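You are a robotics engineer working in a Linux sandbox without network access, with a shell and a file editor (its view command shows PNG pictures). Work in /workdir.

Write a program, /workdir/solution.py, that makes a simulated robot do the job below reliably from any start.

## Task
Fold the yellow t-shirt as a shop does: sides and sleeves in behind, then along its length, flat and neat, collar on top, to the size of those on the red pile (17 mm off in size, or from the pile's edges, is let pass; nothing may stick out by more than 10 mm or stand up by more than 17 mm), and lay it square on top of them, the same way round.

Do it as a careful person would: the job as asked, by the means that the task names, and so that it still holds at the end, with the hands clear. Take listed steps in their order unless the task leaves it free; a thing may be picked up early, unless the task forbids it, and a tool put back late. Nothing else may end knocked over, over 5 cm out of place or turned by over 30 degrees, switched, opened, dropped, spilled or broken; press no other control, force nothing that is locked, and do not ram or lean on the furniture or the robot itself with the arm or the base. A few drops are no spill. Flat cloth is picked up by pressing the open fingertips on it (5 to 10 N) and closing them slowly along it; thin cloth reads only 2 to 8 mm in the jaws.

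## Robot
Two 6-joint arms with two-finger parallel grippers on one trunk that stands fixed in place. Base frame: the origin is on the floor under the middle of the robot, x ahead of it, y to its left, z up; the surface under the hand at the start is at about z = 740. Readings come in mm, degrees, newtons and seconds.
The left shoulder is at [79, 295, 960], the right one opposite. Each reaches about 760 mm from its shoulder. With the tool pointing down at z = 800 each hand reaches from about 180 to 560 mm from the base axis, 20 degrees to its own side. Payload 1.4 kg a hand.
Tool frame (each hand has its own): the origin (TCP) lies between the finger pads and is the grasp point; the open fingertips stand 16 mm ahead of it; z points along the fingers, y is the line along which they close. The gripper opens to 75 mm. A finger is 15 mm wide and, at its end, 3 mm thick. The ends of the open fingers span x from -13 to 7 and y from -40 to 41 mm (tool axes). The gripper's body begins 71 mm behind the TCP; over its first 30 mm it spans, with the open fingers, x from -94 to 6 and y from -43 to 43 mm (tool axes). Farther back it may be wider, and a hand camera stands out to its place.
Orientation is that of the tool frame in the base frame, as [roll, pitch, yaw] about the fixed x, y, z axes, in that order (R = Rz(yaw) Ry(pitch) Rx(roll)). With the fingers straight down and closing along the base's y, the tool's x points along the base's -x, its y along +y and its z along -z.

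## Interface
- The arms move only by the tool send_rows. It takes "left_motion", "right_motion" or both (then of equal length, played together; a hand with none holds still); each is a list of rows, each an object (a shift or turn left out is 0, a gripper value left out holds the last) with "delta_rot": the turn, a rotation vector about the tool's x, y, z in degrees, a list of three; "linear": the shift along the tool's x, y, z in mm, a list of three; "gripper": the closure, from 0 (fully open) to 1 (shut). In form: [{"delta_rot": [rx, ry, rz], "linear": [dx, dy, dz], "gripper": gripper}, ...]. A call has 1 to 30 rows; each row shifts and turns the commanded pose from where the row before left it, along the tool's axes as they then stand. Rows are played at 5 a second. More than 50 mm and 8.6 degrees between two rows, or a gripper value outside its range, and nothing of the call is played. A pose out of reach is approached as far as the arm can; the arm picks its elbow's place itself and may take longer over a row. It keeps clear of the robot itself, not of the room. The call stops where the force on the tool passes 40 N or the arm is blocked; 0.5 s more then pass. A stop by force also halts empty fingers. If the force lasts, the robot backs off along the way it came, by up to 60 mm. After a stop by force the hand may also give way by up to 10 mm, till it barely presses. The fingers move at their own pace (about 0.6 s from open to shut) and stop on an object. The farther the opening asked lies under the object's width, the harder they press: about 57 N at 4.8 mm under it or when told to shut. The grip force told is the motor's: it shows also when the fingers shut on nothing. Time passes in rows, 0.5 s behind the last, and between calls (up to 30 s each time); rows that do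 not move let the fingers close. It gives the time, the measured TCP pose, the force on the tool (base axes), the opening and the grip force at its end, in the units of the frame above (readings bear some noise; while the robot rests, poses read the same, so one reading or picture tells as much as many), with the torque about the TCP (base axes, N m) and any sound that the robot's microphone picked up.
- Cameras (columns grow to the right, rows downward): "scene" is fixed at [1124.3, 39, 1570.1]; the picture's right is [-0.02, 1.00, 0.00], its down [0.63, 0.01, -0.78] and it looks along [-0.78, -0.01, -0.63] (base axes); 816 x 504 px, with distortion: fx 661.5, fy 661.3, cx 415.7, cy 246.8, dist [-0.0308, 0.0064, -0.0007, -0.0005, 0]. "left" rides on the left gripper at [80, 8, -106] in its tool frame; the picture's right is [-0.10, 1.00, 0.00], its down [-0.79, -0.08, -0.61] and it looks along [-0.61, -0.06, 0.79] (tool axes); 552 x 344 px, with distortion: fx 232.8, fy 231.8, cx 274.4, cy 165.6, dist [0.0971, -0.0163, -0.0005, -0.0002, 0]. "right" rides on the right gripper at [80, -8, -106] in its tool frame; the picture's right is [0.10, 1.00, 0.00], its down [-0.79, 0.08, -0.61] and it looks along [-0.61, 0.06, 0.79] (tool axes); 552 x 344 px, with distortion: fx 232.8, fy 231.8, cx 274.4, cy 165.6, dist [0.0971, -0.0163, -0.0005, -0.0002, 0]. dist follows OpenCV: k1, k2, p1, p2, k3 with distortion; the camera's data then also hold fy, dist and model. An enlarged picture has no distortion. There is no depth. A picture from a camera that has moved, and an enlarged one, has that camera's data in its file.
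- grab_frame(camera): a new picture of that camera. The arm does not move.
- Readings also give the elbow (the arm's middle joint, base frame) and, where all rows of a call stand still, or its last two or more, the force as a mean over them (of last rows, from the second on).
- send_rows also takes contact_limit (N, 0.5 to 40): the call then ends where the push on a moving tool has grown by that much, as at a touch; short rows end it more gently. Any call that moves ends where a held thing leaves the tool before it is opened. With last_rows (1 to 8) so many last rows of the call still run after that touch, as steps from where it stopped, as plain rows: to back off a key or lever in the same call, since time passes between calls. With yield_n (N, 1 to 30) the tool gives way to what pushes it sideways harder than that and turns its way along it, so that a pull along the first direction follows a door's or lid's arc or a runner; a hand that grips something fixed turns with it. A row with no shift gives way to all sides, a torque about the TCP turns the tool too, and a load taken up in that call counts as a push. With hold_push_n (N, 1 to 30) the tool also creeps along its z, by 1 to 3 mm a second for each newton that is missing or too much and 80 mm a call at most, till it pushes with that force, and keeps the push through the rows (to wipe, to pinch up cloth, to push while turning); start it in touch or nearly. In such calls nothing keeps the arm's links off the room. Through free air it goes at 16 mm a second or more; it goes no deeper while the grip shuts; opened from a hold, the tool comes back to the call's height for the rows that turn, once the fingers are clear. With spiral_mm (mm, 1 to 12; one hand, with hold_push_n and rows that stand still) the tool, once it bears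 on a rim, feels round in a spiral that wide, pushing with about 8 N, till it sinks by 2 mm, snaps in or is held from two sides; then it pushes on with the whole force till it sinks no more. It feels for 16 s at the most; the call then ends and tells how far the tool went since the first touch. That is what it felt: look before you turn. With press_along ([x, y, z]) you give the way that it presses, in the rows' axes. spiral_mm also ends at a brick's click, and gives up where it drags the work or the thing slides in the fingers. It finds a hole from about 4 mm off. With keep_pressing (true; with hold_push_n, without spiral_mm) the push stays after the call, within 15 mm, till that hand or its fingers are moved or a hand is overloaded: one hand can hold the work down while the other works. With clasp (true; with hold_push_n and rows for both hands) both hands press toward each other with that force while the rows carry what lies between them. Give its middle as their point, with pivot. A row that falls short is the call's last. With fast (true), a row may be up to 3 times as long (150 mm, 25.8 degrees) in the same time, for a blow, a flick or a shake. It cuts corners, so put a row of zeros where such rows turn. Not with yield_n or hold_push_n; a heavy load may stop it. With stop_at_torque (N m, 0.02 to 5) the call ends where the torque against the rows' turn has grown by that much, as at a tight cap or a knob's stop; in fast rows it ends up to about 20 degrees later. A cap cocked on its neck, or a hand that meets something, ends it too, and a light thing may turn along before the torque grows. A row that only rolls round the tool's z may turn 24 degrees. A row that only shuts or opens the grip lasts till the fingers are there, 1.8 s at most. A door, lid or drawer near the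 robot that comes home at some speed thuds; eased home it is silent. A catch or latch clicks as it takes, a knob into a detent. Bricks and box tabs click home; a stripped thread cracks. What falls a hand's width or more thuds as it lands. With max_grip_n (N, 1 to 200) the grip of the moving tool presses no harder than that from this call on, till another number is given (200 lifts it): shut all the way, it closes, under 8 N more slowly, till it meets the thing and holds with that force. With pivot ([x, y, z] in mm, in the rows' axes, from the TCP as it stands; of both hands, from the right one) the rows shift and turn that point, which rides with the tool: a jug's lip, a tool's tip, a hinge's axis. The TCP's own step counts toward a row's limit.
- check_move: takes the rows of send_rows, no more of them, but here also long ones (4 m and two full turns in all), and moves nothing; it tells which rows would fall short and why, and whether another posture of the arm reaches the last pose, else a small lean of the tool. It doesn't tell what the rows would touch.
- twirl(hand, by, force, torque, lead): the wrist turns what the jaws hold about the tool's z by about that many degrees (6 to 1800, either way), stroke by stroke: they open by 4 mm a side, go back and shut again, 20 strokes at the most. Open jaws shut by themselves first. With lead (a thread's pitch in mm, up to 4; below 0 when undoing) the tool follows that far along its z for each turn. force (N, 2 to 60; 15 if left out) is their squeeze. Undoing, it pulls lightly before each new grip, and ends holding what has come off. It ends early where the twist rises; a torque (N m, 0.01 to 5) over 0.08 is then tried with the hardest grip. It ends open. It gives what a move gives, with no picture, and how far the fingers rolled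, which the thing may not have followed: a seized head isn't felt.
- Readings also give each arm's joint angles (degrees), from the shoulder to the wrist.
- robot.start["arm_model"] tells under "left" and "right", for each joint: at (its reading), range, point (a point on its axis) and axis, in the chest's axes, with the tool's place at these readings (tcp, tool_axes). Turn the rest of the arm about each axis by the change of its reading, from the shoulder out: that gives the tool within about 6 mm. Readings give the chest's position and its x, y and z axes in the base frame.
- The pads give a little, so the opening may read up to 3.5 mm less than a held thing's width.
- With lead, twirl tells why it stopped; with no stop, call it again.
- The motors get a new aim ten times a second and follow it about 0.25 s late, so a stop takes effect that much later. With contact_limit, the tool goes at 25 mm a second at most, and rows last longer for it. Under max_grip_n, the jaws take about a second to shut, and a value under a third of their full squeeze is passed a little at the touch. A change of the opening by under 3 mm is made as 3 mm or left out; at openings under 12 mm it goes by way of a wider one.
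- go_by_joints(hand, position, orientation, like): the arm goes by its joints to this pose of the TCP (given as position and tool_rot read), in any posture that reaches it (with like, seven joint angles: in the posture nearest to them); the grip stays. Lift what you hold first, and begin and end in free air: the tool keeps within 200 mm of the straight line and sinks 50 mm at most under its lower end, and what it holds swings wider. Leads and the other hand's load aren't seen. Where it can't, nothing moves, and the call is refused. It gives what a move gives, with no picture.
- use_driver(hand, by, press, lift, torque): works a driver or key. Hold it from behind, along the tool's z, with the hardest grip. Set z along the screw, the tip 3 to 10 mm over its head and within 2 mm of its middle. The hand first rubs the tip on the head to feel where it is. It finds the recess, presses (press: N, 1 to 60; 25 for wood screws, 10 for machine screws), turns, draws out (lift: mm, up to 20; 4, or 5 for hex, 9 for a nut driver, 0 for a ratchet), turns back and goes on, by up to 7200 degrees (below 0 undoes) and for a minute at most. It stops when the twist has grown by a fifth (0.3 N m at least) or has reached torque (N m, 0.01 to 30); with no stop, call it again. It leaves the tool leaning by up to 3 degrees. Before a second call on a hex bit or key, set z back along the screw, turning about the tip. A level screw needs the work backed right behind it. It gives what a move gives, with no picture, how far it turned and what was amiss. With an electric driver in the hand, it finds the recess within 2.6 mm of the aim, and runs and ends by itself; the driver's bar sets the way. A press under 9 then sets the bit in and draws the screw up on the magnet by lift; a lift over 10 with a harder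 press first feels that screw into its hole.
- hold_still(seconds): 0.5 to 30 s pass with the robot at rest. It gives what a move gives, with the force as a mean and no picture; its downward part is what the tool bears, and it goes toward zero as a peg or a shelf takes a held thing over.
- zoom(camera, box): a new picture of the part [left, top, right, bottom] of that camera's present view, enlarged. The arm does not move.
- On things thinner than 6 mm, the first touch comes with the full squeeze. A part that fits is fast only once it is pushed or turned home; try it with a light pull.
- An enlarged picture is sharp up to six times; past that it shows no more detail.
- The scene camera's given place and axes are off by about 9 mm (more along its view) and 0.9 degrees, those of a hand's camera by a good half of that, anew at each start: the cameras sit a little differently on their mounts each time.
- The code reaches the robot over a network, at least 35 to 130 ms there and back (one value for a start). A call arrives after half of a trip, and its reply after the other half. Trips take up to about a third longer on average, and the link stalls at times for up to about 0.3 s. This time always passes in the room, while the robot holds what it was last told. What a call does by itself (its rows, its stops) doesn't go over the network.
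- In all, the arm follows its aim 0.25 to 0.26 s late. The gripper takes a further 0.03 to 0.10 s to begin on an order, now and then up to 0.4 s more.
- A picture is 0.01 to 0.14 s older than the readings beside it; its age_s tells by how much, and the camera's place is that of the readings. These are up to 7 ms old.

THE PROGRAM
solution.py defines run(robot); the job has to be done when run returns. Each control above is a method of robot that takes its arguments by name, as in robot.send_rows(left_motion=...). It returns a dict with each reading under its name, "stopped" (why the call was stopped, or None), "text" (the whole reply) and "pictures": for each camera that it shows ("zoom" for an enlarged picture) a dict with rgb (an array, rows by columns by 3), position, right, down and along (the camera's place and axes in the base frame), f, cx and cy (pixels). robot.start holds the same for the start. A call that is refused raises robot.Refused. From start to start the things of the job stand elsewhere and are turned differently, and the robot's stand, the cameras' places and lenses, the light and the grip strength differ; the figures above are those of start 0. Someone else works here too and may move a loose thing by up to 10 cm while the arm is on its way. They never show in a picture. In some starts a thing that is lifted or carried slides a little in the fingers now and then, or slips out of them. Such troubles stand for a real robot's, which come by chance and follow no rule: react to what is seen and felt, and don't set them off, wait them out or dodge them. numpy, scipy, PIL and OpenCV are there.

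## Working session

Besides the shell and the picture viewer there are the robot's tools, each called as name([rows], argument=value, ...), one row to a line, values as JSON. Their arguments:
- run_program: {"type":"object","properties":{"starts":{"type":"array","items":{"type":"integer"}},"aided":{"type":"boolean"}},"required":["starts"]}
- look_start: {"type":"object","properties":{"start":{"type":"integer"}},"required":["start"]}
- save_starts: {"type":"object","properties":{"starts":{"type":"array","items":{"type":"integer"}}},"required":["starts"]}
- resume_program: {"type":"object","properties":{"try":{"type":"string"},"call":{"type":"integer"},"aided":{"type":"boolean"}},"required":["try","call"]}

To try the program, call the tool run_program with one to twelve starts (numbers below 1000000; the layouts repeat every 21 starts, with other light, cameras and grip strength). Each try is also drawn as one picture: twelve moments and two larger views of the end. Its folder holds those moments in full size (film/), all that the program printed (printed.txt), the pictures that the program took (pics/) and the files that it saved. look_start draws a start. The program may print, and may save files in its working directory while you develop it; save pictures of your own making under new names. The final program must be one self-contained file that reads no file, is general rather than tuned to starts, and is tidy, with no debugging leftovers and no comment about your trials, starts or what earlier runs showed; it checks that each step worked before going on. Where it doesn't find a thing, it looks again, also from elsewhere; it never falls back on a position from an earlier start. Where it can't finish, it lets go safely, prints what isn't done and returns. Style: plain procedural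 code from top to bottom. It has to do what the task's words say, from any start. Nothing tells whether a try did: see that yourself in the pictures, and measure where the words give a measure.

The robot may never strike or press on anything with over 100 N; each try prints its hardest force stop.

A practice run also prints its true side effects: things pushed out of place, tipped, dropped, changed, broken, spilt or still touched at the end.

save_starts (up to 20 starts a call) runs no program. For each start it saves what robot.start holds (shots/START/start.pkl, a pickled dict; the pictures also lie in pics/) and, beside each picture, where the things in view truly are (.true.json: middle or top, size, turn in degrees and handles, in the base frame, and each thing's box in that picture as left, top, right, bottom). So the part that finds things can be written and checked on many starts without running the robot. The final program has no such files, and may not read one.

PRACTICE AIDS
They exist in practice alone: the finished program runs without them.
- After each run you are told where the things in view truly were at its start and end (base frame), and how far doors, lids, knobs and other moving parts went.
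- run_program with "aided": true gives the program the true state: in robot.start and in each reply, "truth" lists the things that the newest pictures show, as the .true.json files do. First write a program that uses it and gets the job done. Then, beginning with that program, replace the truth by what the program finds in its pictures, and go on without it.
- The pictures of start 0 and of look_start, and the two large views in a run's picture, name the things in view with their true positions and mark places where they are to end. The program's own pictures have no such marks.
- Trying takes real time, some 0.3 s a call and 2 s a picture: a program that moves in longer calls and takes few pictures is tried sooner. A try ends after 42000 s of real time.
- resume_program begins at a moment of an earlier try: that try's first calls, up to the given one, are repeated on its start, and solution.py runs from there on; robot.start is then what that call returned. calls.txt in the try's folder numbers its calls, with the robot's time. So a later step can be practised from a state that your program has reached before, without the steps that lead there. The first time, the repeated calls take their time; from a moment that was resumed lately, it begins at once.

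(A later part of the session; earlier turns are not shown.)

View /workdir/view/a.png

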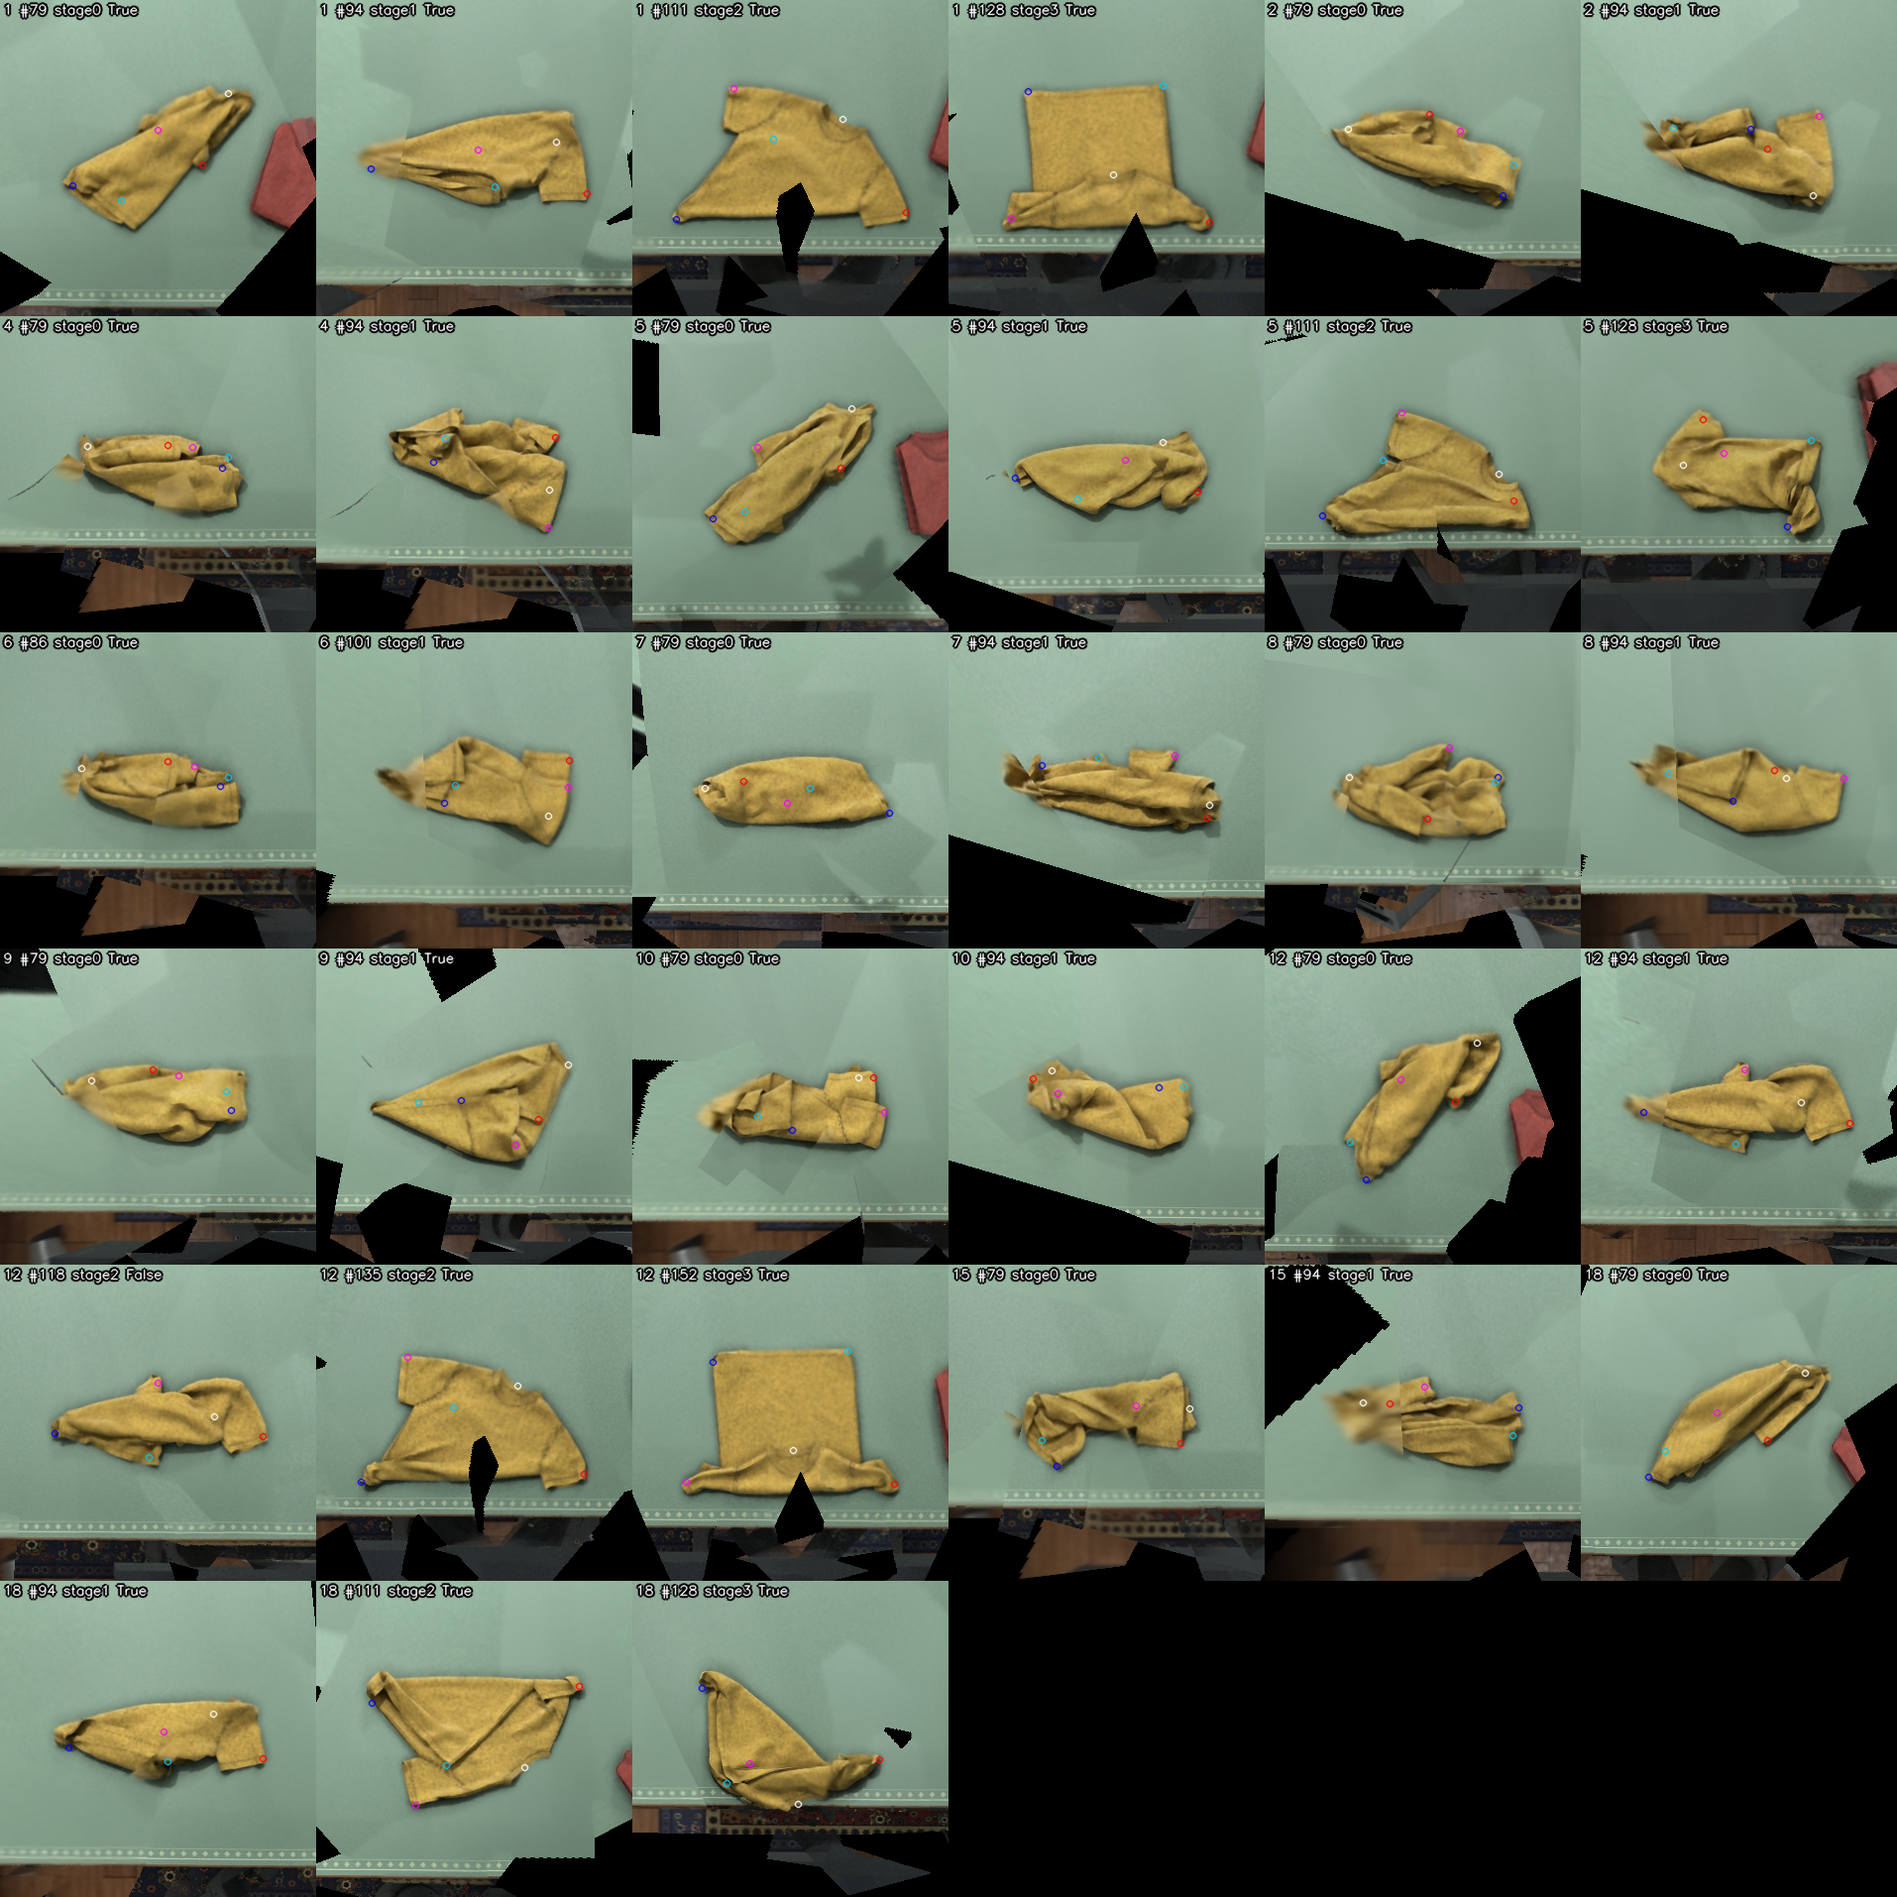

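```bash
cd /workdir; dev/py dev/show.py 007 1 12 18 k=-2: size=640 res=1 cols=3; grep -h LOOK runs/007_start{1,12,18}/printed.txt | grep -v heap | cut -c1-420; grep -v "^  #" runs/007_start12/printed.txt | cut -c1-200 | grep -v LOOK | grep -v top
```

```text
LOOK stage0 True area 59448 {'name': 'yellow t-shirt', 'centre': [560.0, -72.0, 756.0], 'corners': [[655.0, -262.0, 746.0], [695.0, -169.0, 749.0], [480.0, 158.0, 749.0], [377.0, 1.0, 751.0]], 'top_z': 789.0, 'own_corners': [[472.0, 137.0, 753.0], [440.0, 28.0, 741.0], [520.0, -152.0, 755.0], [597.0, -53.0, 741.0]], 'lies_open': 0.4, 'neck': [677.0, -210.0, 742.0]}
LOOK stage1 True area 71260 {'name': 'yellow t-shirt', 'centre': [482.0, 321.0, 751.0], 'corners': [[394.0, 105.0, 749.0], [587.0, 148.0, 753.0], [486.0, 592.0, 752.0], [464.0, 582.0, 758.0]], 'top_z': 790.0, 'own_corners': [[464.0, 582.0, 758.0], [424.0, 307.0, 787.0], [408.0, 102.0, 741.0], [504.0, 345.0, 741.0]], 'lies_open': 0.48, 'neck': [523.0, 172.0, 742.0]}
LOOK stage2 True area 100512 {'name': 'yellow t-shirt', 'centre': [390.0, 48.0, 746.0], 'corners': [[487.0, -121.0, 742.0], [571.0, 184.0, 753.0], [288.0, 309.0, 753.0], [286.0, -212.0, 746.0]], 'top_z': 760.0, 'own_corners': [[282.0, 301.0, 754.0], [459.0, 86.0, 742.0], [297.0, -209.0, 741.0], [573.0, 173.0, 743.0]], 'lies_open': 0.67, 'neck': [503.0, -69.0, 742.0]}
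LOOK stage3 True area 105708 {'name': 'yellow t-shirt', 'centre': [373.0, 57.0, 746.0], 'corners': [[261.0, -176.0, 745.0], [574.0, -71.0, 752.0], [558.0, 237.0, 746.0], [253.0, 276.0, 744.0]], 'top_z': 767.0, 'own_corners': [[560.0, 228.0, 742.0], [574.0, -71.0, 752.0], [271.0, -175.0, 745.0], [280.0, 266.0, 745.0]], 'lies_open': 0.7, 'neck': [375.0, 39.0, 746.0]}
LOOK stage0 True area 54236 {'name': 'yellow t-shirt', 'centre': [562.0, -100.0, 757.0], 'corners': [[657.0, -278.0, 753.0], [696.0, -273.0, 742.0], [455.0, 66.0, 753.0], [367.0, 16.0, 756.0]], 'top_z': 785.0, 'own_corners': [[367.0, 16.0, 756.0], [450.0, 52.0, 742.0], [542.0, -180.0, 741.0], [590.0, -61.0, 741.0]], 'lies_open': 0.36, 'neck': [671.0, -230.0, 742.0]}
LOOK stage1 True area 54792 {'name': 'yellow t-shirt', 'centre': [470.0, 326.0, 755.0], 'corners': [[425.0, 95.0, 749.0], [553.0, 155.0, 755.0], [471.0, 577.0, 754.0], [439.0, 570.0, 747.0]], 'top_z': 784.0, 'own_corners': [[458.0, 559.0, 761.0], [388.0, 355.0, 742.0], [435.0, 102.0, 741.0], [553.0, 335.0, 741.0]], 'lies_open': 0.4, 'neck': [481.0, 209.0, 742.0]}
LOOK stage2 False area 55596 {'name': 'yellow t-shirt', 'centre': [469.0, 325.0, 754.0], 'corners': [[545.0, 146.0, 754.0], [463.0, 565.0, 745.0], [429.0, 570.0, 749.0], [425.0, 94.0, 749.0]], 'top_z': 783.0, 'own_corners': [[441.0, 564.0, 754.0], [388.0, 355.0, 742.0], [436.0, 102.0, 741.0], [553.0, 335.0, 741.0]], 'lies_open': 0.4, 'neck': [480.0, 208.0, 742.0]}
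LOOK stage2 True area 94980 {'name': 'yellow t-shirt', 'centre': [379.0, 67.0, 746.0], 'corners': [[483.0, -92.0, 742.0], [555.0, 214.0, 742.0], [274.0, 302.0, 755.0], [280.0, -182.0, 745.0]], 'top_z': 770.0, 'own_corners': [[281.0, 305.0, 763.0], [446.0, 100.0, 742.0], [298.0, -191.0, 741.0], [557.0, 202.0, 742.0]], 'lies_open': 0.64, 'neck': [493.0, -42.0, 742.0]}
LOOK stage3 True area 108776 {'name': 'yellow t-shirt', 'centre': [394.0, 21.0, 746.0], 'corners': [[292.0, -220.0, 749.0], [596.0, -110.0, 742.0], [580.0, 190.0, 750.0], [279.0, 246.0, 748.0]], 'top_z': 766.0, 'own_corners': [[571.0, 189.0, 744.0], [596.0, -110.0, 742.0], [302.0, -213.0, 747.0], [305.0, 250.0, 748.0]], 'lies_open': 0.7, 'neck': [376.0, 11.0, 746.0]}
LOOK stage0 True area 51512 {'name': 'yellow t-shirt', 'centre': [565.0, -115.0, 755.0], 'corners': [[640.0, -317.0, 742.0], [673.0, -318.0, 742.0], [429.0, 73.0, 752.0], [410.0, 34.0, 752.0]], 'top_z': 788.0, 'own_corners': [[429.0, 73.0, 752.0], [486.0, 34.0, 742.0], [509.0, -191.0, 741.0], [570.0, -79.0, 741.0]], 'lies_open': 0.35, 'neck': [658.0, -275.0, 742.0]}
LOOK stage1 True area 57272 {'name': 'yellow t-shirt', 'centre': [540.0, 329.0, 754.0], 'corners': [[485.0, 109.0, 745.0], [605.0, 128.0, 752.0], [548.0, 570.0, 754.0], [521.0, 568.0, 746.0]], 'top_z': 803.0, 'own_corners': [[518.0, 538.0, 753.0], [488.0, 319.0, 801.0], [495.0, 107.0, 745.0], [554.0, 326.0, 741.0]], 'lies_open': 0.38, 'neck': [594.0, 216.0, 741.0]}
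LOOK stage2 True area 93120 {'name': 'yellow t-shirt', 'centre': [599.0, -3.0, 746.0], 'corners': [[522.0, -185.0, 742.0], [701.0, -244.0, 746.0], [685.0, 216.0, 749.0], [414.0, 120.0, 745.0]], 'top_z': 779.0, 'own_corners': [[642.0, 205.0, 776.0], [502.0, 39.0, 748.0], [679.0, -256.0, 750.0], [414.0, 109.0, 745.0]], 'lies_open': 0.62, 'neck': [498.0, -133.0, 743.0]}
LOOK stage3 True area 60416 {'name': 'yellow t-shirt', 'centre': [363.0, 206.0, 751.0], 'corners': [[365.0, -34.0, 747.0], [547.0, 351.0, 758.0], [334.0, 341.0, 753.0], [265.0, 90.0, 742.0]], 'top_z': 786.0, 'own_corners': [[515.0, 358.0, 764.0], [304.0, 302.0, 770.0], [356.0, -35.0, 752.0], [349.0, 253.0, 741.0]], 'lies_open': 0.41, 'neck': [259.0, 144.0, 742.0]}
wall start 18:29:48
draw_out right [577.9 -97.3] [ 675.  -250.   307.5] 0.7097339786207082 1.0289349386191031
  pinch right want [577.9 -97.3 742.4] got [ 572.8 -100.3  738.6] [ 20.2  67.9  49.3  52.2  73.1 -53.5]
  laid right [ 675.5 -246.2  751.9]
  carried True
draw_out left [382.   14.8] [475. 575.  90.] 0.1287273961739436 0.5494917183788345
  pinch left want [382.   14.8 741.2] got [386.8  11.1 741.2] [ 44.2  48.6  87.8  40.2  80.2 -66.3]
  laid left [477.5 571.4 753.4]
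  carried True
spread_between (array([471.4, 586.1]), np.float64(-100.524910492651)) (array([435.7, 108.9]), np.float64(66.16101290678523)) [300.  50. 180.] 517.6734865534023 0.3203530001709277 1.5574631688209735
  pinch left want [471.4 586.1 741.2] got [467.5 578.7 740.2] [-33.6  63.9  58.4  51.2  83.4 -43.7]
  pinch right want [435.7 108.9 742.4] got [432.3 112.9 737.7] [ 50.4  68.5  47.2  53.  105.   52.8]
  carried False
spread_between (array([459.4, 555.3]), np.float64(-109.1805934579165)) (array([436.8, 112.8]), np.float64(61.15378305797489)) [300.  50. 180.] 481.21464932251683 0.3209326916848012 1.6206629180230696
  pinch left want [459.4 555.3 741.2] got [454.3 547.1 740.4] [-31.3  56.9  72.1  44.   83.9 -40.1]
  pinch right want [436.8 112.8 743.3] got [433.6 115.5 738.3] [ 53.2  65.2  54.6  47.  113.4  59.2]
  laid left [301.5 287.5 754.3]
  laid right [ 306.2 -180.7  750.9]
  carried True
spread_between (array([546.7, 189.7]), np.float64(-162.19283231167046)) (array([ 299.6, -181. ]), np.float64(66.45925968559926)) [300.  25. 180.] 477.32852974183874 0.28085133787193467 1.3250440677683
  pinch left want [546.7 189.7 741.2] got [535.7 186.3 738.6] [ 14.6  64.1  58.1  51.8  82.3 -47.1]
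  pinch right want [ 299.6 -181.   741.8] got [ 310.8 -177.6  740.1] [ 14.4  34.9 120.1  38.1  80.4  36.9]
  laid left [308.7 257.  751.1]
  laid right [ 303.9 -201.8  753.2]
  carried True
cpu 10.446428617
                                                                                                                                                                                                        
```

View /workdir/view/a.png

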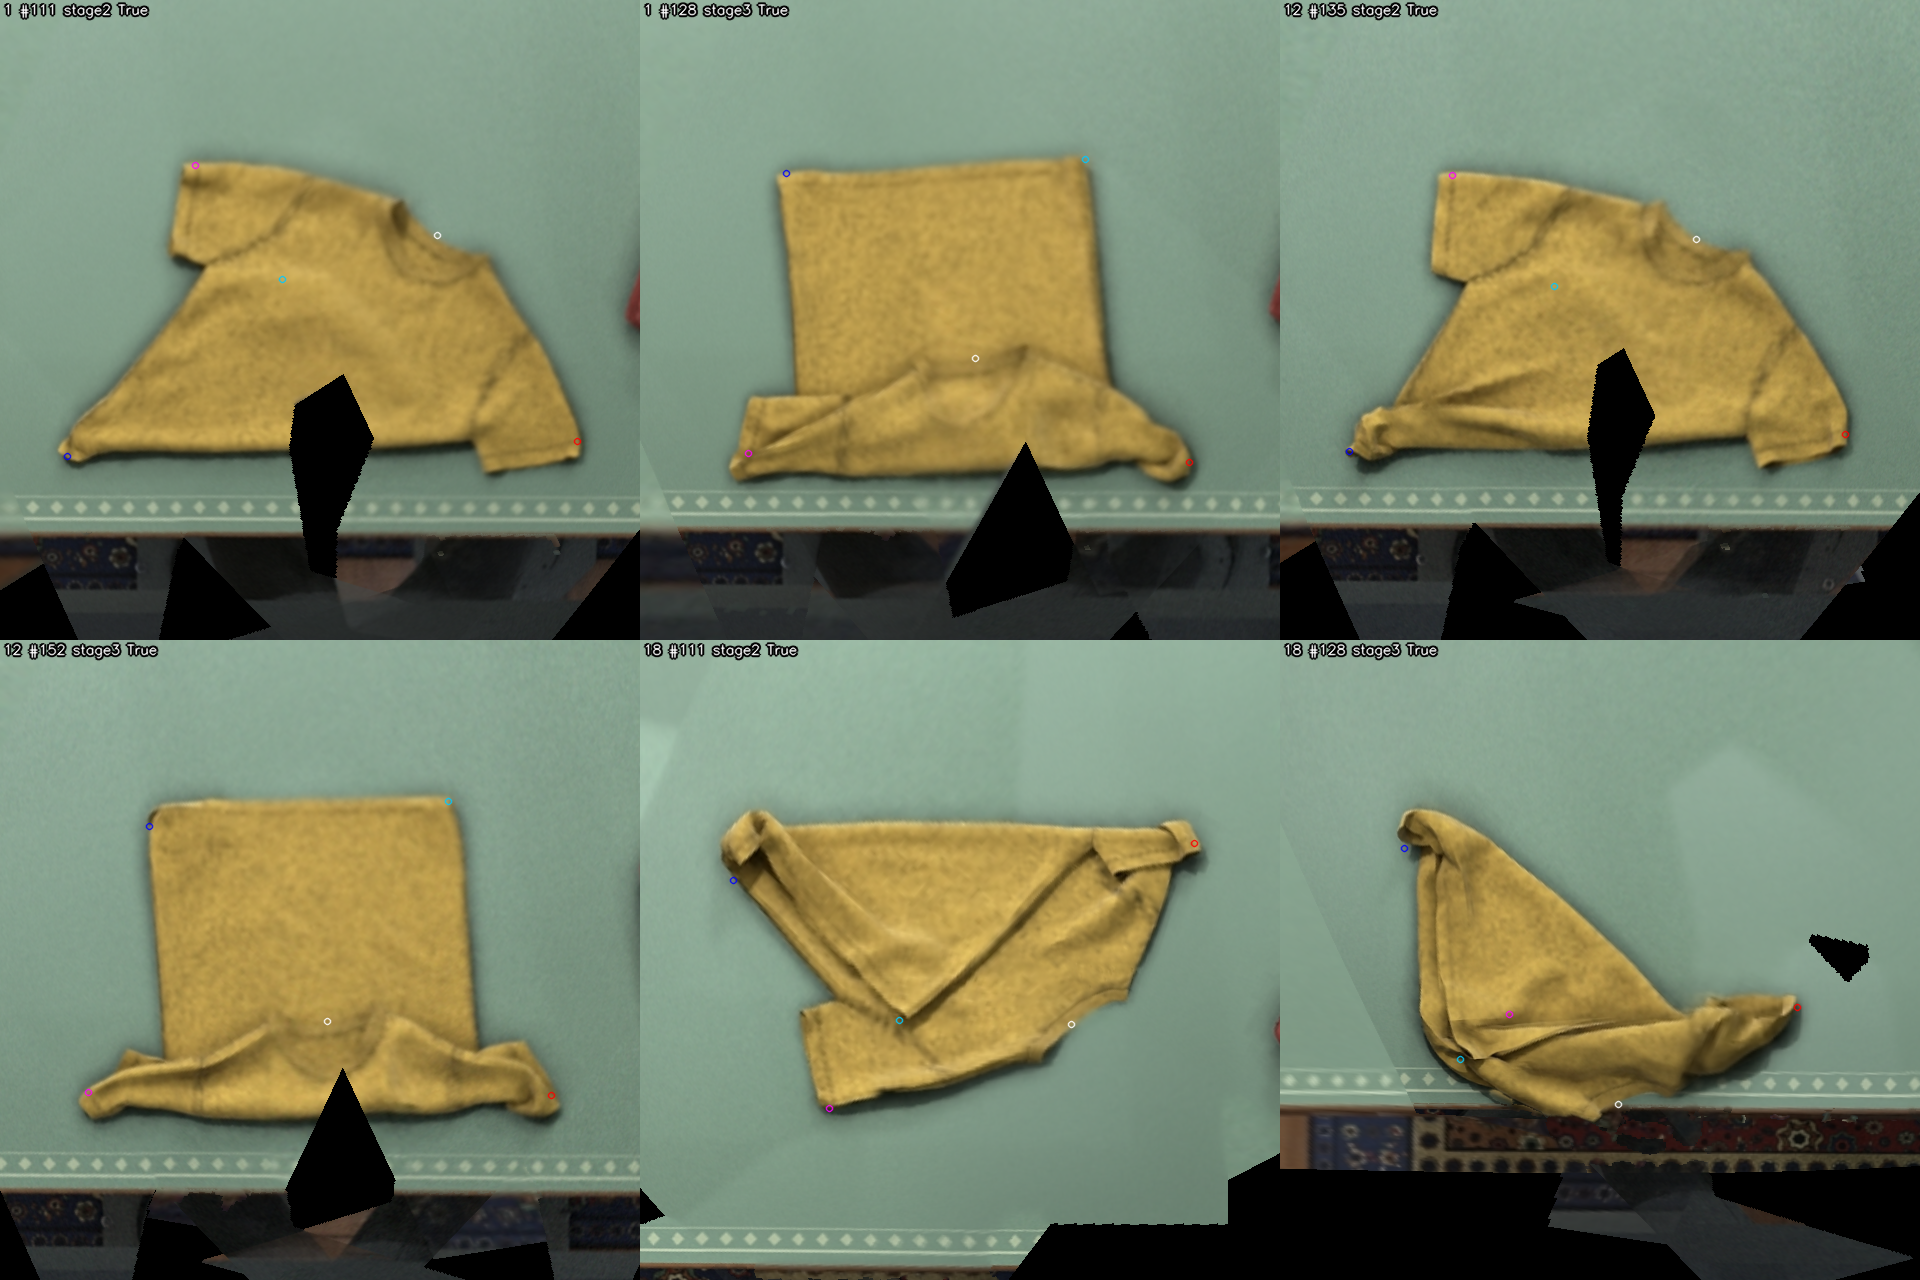

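```bash
cd /workdir; ls; ls dev dev/parts runs | head -100; wc -l dev/parts/*.py; nproc; free -m
```

```text
dev
pics
runs
shots
solution.py
start0
view
dev:
__pycache__
build.py
cal0.py
cal1.py
cal2.py
dbg.py
kin.py
lib.py
mot0.py
parts
py
rec.py
sheet.py
show.py
vis0.py
x1.py

dev/parts:
p0_head.py
p1_arm.py
p2_sight.py
p3_hands.py
p4_spread.py

runs:
006_start0
006_start1
006_start11
006_start13
006_start14
006_start16
006_start17
006_start19
006_start20
006_start3
006_start4
006_start5
007_start1
007_start10
007_start12
007_start15
007_start18
007_start2
007_start4
007_start5
007_start6
007_start7
007_start8
007_start9
   84 dev/parts/p0_head.py
  213 dev/parts/p1_arm.py
  377 dev/parts/p2_sight.py
  154 dev/parts/p3_hands.py
  109 dev/parts/p4_spread.py
  937 total
2
               total        used        free      shared  buff/cache   available
Mem:            3984         323        3278          13         607        3661
Swap:              0           0           0
```

```bash
cd /workdir; cat dev/parts/p0_head.py dev/parts/p1_arm.py
```

```text
"""Spread a crumpled yellow t-shirt, fold it as a shop does and lay it on the red pile.

Lengths are in mm and angles in degrees; places are in the robot's base frame.
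"""
import itertools
from types import SimpleNamespace

import cv2
import numpy as np
from scipy import ndimage
from scipy.optimize import least_squares, minimize
from scipy.spatial import cKDTree
from scipy.spatial.transform import Rotation

HANDS = ("left", "right")
SIDE = {"left": 1, "right": -1}
OTHER = {"left": "right", "right": "left"}
TABLE_HEIGHT = 740.0


class GiveUp(Exception):
    """A step could not be done; the text says which."""


# ---------------------------------------------------------------- geometry

def turn(axis, degrees):
    """Rotation matrices about x, y or z (axis 0, 1 or 2)."""
    a = np.radians(np.asarray(degrees, float))
    i, j = (axis + 1) % 3, (axis + 2) % 3
    m = np.zeros(a.shape + (3, 3))
    m[..., axis, axis] = 1
    m[..., i, i] = m[..., j, j] = np.cos(a)
    m[..., j, i] = np.sin(a)
    m[..., i, j] = -np.sin(a)
    return m


def twist(vector):
    return Rotation.from_rotvec(vector, degrees=True).as_matrix()


def length(v):
    return np.linalg.norm(v, axis=-1)


def unit(v):
    return v / np.maximum(length(v), 1e-9)[..., None]


def bearing(v):
    return np.degrees(np.arctan2(v[..., 1], v[..., 0]))


def heading(degrees):
    a = np.radians(degrees)
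    return np.stack([np.cos(a), np.sin(a)], -1)


def wrap(degrees, period=360):
    return (degrees + period / 2) % period - period / 2


def at_height(xy, z):
    xy = np.asarray(xy, float)
    return np.stack(np.broadcast_arrays(xy[..., 0], xy[..., 1], z), -1)


def to_table(pose, points):
    """Points given in a flat frame (x, y, turn), as places on the table."""
    return np.asarray(points, float) @ turn(2, pose[2])[:2, :2].T + pose[:2]


def from_table(pose, points):
    return (np.asarray(points, float) - pose[:2]) @ turn(2, pose[2])[:2, :2]


def between(a, b, count):
    """So many even steps from a, left out, to b."""
    return np.linspace(a, b, max(int(np.ceil(count)), 1) + 1)[1:]


def disk(radius):
    return cv2.getStructuringElement(cv2.MORPH_ELLIPSE, (2 * radius + 1, 2 * radius + 1))
# ---------------------------------------------------------------- the arms

JOINT_LOW = np.array([-148.0, -88, 24, -88, 20, -118])
JOINT_HIGH = np.array([173.0, 118, 175, 88, 160, 118])
STIFFNESS = np.array([80.0, 80, 80, 10, 10, 10])         # N m per radian
UPPER_ARM, FOREARM, FOREARM_CRANK, WRIST = 264.0, 252.3, 13.76, 73.8
WRIST_TO_TIP = np.array([47.0, 0, 182.5])                # tool axes; the tip is midway between the fingertips
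TIP_TO_TCP = np.array([-3.0, 0, -16])
FULL_OPENING = 75.0
PLATFORM = np.array([[-60.0, -420, 833], [180, 420, 893]])
# Balls that cover a gripper and its camera: place from the tip in tool axes, and radius.
HAND_BALLS = np.array([[77.0, 0, -122, 20], [30, 0, -140, 16], [-47, 0, -135, 34], [-12, 30, -98, 16],
                       [-12, -30, -98, 16], [-82, 30, -98, 16], [-82, -30, -98, 16], [-18, 0, -55, 18]])
BALL_RADII = np.r_[[40.0, 40, 52, 40, 40, 42, 40, 36], HAND_BALLS[:, 3]]
PARKED = np.array([-55.0, -15, 95, 75, 90, 0])


def arm_model(hand, errors):
    """An arm with these errors: of its joints (offset, sag, play), of its camera and of its root."""
    offset, sag, play, camera_shift, camera_turn, shift, tilt = np.split(errors, [6, 12, 18, 21, 24, 27])
    return SimpleNamespace(side=SIDE[hand], root=[60, 300 * SIDE[hand], 960] + shift, upright=twist(np.r_[tilt, 0]),
                           offset=offset, sag=sag, play=play, camera_shift=camera_shift, camera_turn=camera_turn)


AS_TOLD = {hand: arm_model(hand, np.zeros(29)) for hand in HANDS}


def arm_chain(arm, q):
    """For joint angles: a point on each joint's axis, the axes, the tip's place and the tool's axes."""
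    q, s = np.moveaxis(np.asarray(q, float), -1, 0), arm.side
    plane = arm.upright @ turn(2, -s * q[0])
    shoulder = arm.root + 20 * plane[..., 0]
    elbow = shoulder + UPPER_ARM * (plane @ turn(1, q[1]))[..., 2]
    knuckle = elbow + FOREARM * (plane @ turn(1, q[1] + q[2] - FOREARM_CRANK))[..., 2]
    pitched = plane @ turn(1, q[1] + q[2] + q[3])
    wrist = knuckle + WRIST * pitched[..., 2]
    tool = pitched @ turn(0, -s * (q[4] - 90)) @ turn(2, -s * q[5])
    points = np.stack([shoulder - 20 * plane[..., 0], shoulder, elbow, knuckle, wrist, wrist], -2)
    axes = np.stack([-s * plane[..., 2]] + 3 * [plane[..., 1]] + [-s * pitched[..., 0], -s * tool[..., 2]], -2)
    return points, axes, wrist + tool @ WRIST_TO_TIP, tool


def tip_pose(arm, q):
    return arm_chain(arm, q)[2:]


def joints_for(arm, tip, tool):
    """Joint angles for a pose; beyond the arm's reach the elbow comes out straight, outside its range."""
    s = arm.side
    wrist = (tip - tool @ WRIST_TO_TIP - arm.root) @ arm.upright
    swing = bearing(wrist)
    m = turn(2, -swing) @ (arm.upright.T @ tool)
    pitch = (np.arctan2(m[..., 0, 2], m[..., 2, 2]) + 1) % (2 * np.pi) - 1
    out = length(wrist[..., :2]) - 20 - WRIST * np.sin(pitch)
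    up = wrist[..., 2] - WRIST * np.cos(pitch)
    bend = np.arccos(np.clip((out ** 2 + up ** 2 - UPPER_ARM ** 2 - FOREARM ** 2) / (2 * UPPER_ARM * FOREARM), -1, 1))
    shoulder = np.degrees(np.arctan2(out, up) - np.arctan2(FOREARM * np.sin(bend), UPPER_ARM + FOREARM * np.cos(bend)))
    elbow = np.degrees(bend) + FOREARM_CRANK
    return np.stack([-s * swing, shoulder, elbow, np.degrees(pitch) - shoulder - elbow,
                     90 + s * np.degrees(np.arcsin(np.clip(m[..., 1, 2], -1, 1))),
                     -s * np.degrees(np.arctan2(m[..., 1, 0], m[..., 1, 1]))], -1)


def pointing_down(yaw, lean=0.0, roll=0.0):
    """Tool axes with the fingers down and leaning toward yaw; with no roll the jaws close across that way."""
    return turn(2, yaw) @ turn(1, 180 - np.asarray(lean, float)) @ turn(2, roll)


def joint_room(arm, q):
    return np.minimum(q - arm.offset - JOINT_LOW, JOINT_HIGH - q + arm.offset).min(-1)


def arm_balls(arm, q):
    points, axes, tip, tool = arm_chain(arm, q)
    _, shoulder, elbow, knuckle, wrist, _ = np.moveaxis(points, -2, 0)
    links = [(2 * shoulder + elbow) / 3, (shoulder + 2 * elbow) / 3, elbow, (2 * elbow + knuckle) / 3,
             (elbow + 2 * knuckle) / 3, knuckle, wrist + 60 * arm.side * axes[..., 4, :], wrist]
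    return np.concatenate([np.stack(links, -2), tip[..., None, :] + HAND_BALLS[:, :3] @ np.swapaxes(tool, -1, -2)], -2)


def room_around(balls, floor):
    """Least gap from an arm to the robot's platform and to the level `floor`."""
    outside = np.maximum(np.maximum(PLATFORM[0] - balls, balls - PLATFORM[1]), 0)
    return (np.minimum(length(outside) - 14, balls[..., 2] - floor) - BALL_RADII)[..., 2:].min(-1)


def room_between(balls, others):
    squares = (balls ** 2).sum(-1)[..., None] + (others ** 2).sum(-1)[..., None, :] - 2 * balls @ np.swapaxes(others, -1, -2)
    return (np.sqrt(np.abs(squares)) - BALL_RADII[:, None] - BALL_RADII).min((-1, -2))


def weight_torques(arm, q):
    """Torque of the arm's own weight about each joint, N m."""
    points, axes, _, tool = arm_chain(arm, q)
    _, shoulder, elbow, knuckle, wrist, _ = np.moveaxis(points, -2, 0)
    masses = [(1.4, (shoulder + elbow) / 2), (0.95, (elbow + knuckle) / 2), (0.46, 0.2 * knuckle + 0.8 * wrist),
              (0.38, wrist), (0.7, wrist + tool @ [5, 0, 80])]
    return sum((np.cross(place[..., None, :] - points, [0, 0, -0.00981 * mass]) * axes).sum(-1) * (np.arange(6) <= link)
               for link, (mass, place) in enumerate(masses, 1))


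def joint_error(arm, torques):
    """How far the joints truly stand from their readings."""
    return arm.offset + arm.sag * torques + arm.play * np.tanh(torques / 0.05)


def pushing(arm, q, force):
    """The joint aim with which the soft arm, held at q, pushes its tip with this force."""
    points, axes, tip, _ = arm_chain(arm, q)
    return q + np.degrees((np.cross(tip[..., None, :] - points, force) * axes).sum(-1) / 1000 / STIFFNESS)


def as_read(arm, q):
    return q - joint_error(arm, weight_torques(arm, q))


def as_true(arm, q):
    return q + joint_error(arm, weight_torques(arm, q))


def read_joints(reply, hand):
    tool = Rotation.from_euler("xyz", reply[hand + "_tool_rot"], degrees=True).as_matrix()
    return joints_for(AS_TOLD[hand], reply[hand + "_position"] - tool @ TIP_TO_TCP, tool)


def joints_now(bot, hand):
    return as_true(bot.arms[hand], read_joints(bot.reply, hand))


def joints_aimed(bot, hand):
    return as_true(bot.arms[hand], bot.aim[hand])


def tip_now(bot, hand):
    return tip_pose(bot.arms[hand], joints_now(bot, hand))[0]


def row_steps(hand, path):
    """Shifts and turns of the TCP, in its own axes, along a path of joint angles."""
    tip, tool = tip_pose(AS_TOLD[hand], path)
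    back = np.swapaxes(tool[:-1], 1, 2)
    shifts = (back @ np.diff(tip + tool @ TIP_TO_TCP, axis=0)[..., None])[..., 0]
    return shifts, Rotation.from_matrix(back @ tool[1:]).as_rotvec(degrees=True)


def play(bot, paths, openings=(), speed=220.0):
    """Move the hands together through true joint angles, with an opening (or None) for each step.

    Steps too long for one row at this speed (mm a second, one for all steps or for each) are divided.
    Tells whether the move ran to its end.
    """
    count = max(len(path) for path in paths.values())
    paths = {hand: np.vstack([bot.aim[hand], as_read(bot.arms[hand], np.array(path))])[np.minimum(np.arange(count + 1), len(path))]
             for hand, path in paths.items()}
    parts = np.ones(count, int)
    for hand, path in paths.items():
        path[1:] = np.clip(path[1:], JOINT_LOW, JOINT_HIGH - 1.5)
        shifts, turns = row_steps(hand, path)
        parts = np.maximum(parts, np.ceil(np.maximum(5 * length(shifts) / speed, length(turns) / 17) - 0.1).astype(int))
    rows = {}
    for hand, path in paths.items():
        fine = np.vstack([path[:1]] + [between(a, b, n) for a, b, n in zip(path, path[1:], parts)])
        rows[hand] = [{"linear": s.tolist(), "delta_rot": t.tolist()} for s, t in zip(*row_steps(hand, fine))]
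        for index, opening in zip(np.cumsum(parts) - parts, openings):
            if opening is not None:
                rows[hand][index]["gripper"] = float(1 - opening / FULL_OPENING)
        bot.aim[hand] = path[-1]
    fast = any(length(row["linear"]) > 49.9 or length(row["delta_rot"]) > 8.55 for hand in rows for row in rows[hand])
    for first in range(0, parts.sum(), 30):
        bot.reply = bot.robot.send_rows(**{hand + "_motion": rows[hand][first:first + 30] for hand in rows}, fast=bool(fast))
        if bot.reply["stopped"] or "out of reach" in bot.reply["text"]:
            for hand in rows:
                bot.aim[hand] = read_joints(bot.reply, hand)
                bot.aim_lost.add(hand)
            return False
    return True


def travel(bot, goals, opening=None):
    """Bring hands through free air to these joint angles, by a way on which the arms meet nothing."""
    ways = {}
    for hand, arm in bot.arms.items():
        start = joints_aimed(bot, hand)
        goal = goals.get(hand, start)
        middle = (start + goal) / 2
        raised = np.r_[middle[0], middle[1] - 15, middle[2:]]
        drawn_in = np.r_[min(middle[0], 10), 0, 90, 70, 90, middle[5]]
        ways[hand] = []
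        for via in [middle, raised, start, goal, drawn_in] if hand in goals else [start]:
            q = np.vstack([start, between(start, via, 8), between(via, goal, 8)])
            balls = arm_balls(arm, q)
            gaps = [room_around(balls, bot.table_z + 60), tip_pose(arm, q)[0][:, 2] - bot.table_z - 130]
            ways[hand].append(SimpleNamespace(q=q, balls=balls, gaps=gaps))

    def shortfall(pair):
        gaps = [room_between(pair[0].balls, pair[1].balls) - 25] + pair[0].gaps + pair[1].gaps
        return round(sum(max(min(gap[0], gap[-1], 0) - gap.min(), 0) for gap in gaps) / 3)

    best = dict(zip(HANDS, min(itertools.product(ways["left"], ways["right"]), key=shortfall)))
    return play(bot, {hand: best[hand].q[[4, 8, 12, 16]] for hand in goals}, [opening], 480)


def regain_aim(bot):
    """After a move that was cut short the commanded pose is unknown: command a known one."""
    for hand in sorted(bot.aim_lost):
        tip, tool = tip_pose(AS_TOLD[hand], bot.aim[hand])
        try:
            bot.reply = bot.robot.go_by_joints(hand=hand, position=(tip + tool @ TIP_TO_TCP).tolist(),
                                               orientation=Rotation.from_matrix(tool).as_euler("xyz", degrees=True).tolist(),
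                                               like=bot.reply[hand + "_joint angles"])
            bot.aim_lost.discard(hand)
        except bot.robot.Refused:
            bot.aim[hand] = read_joints(bot.reply, hand)
```

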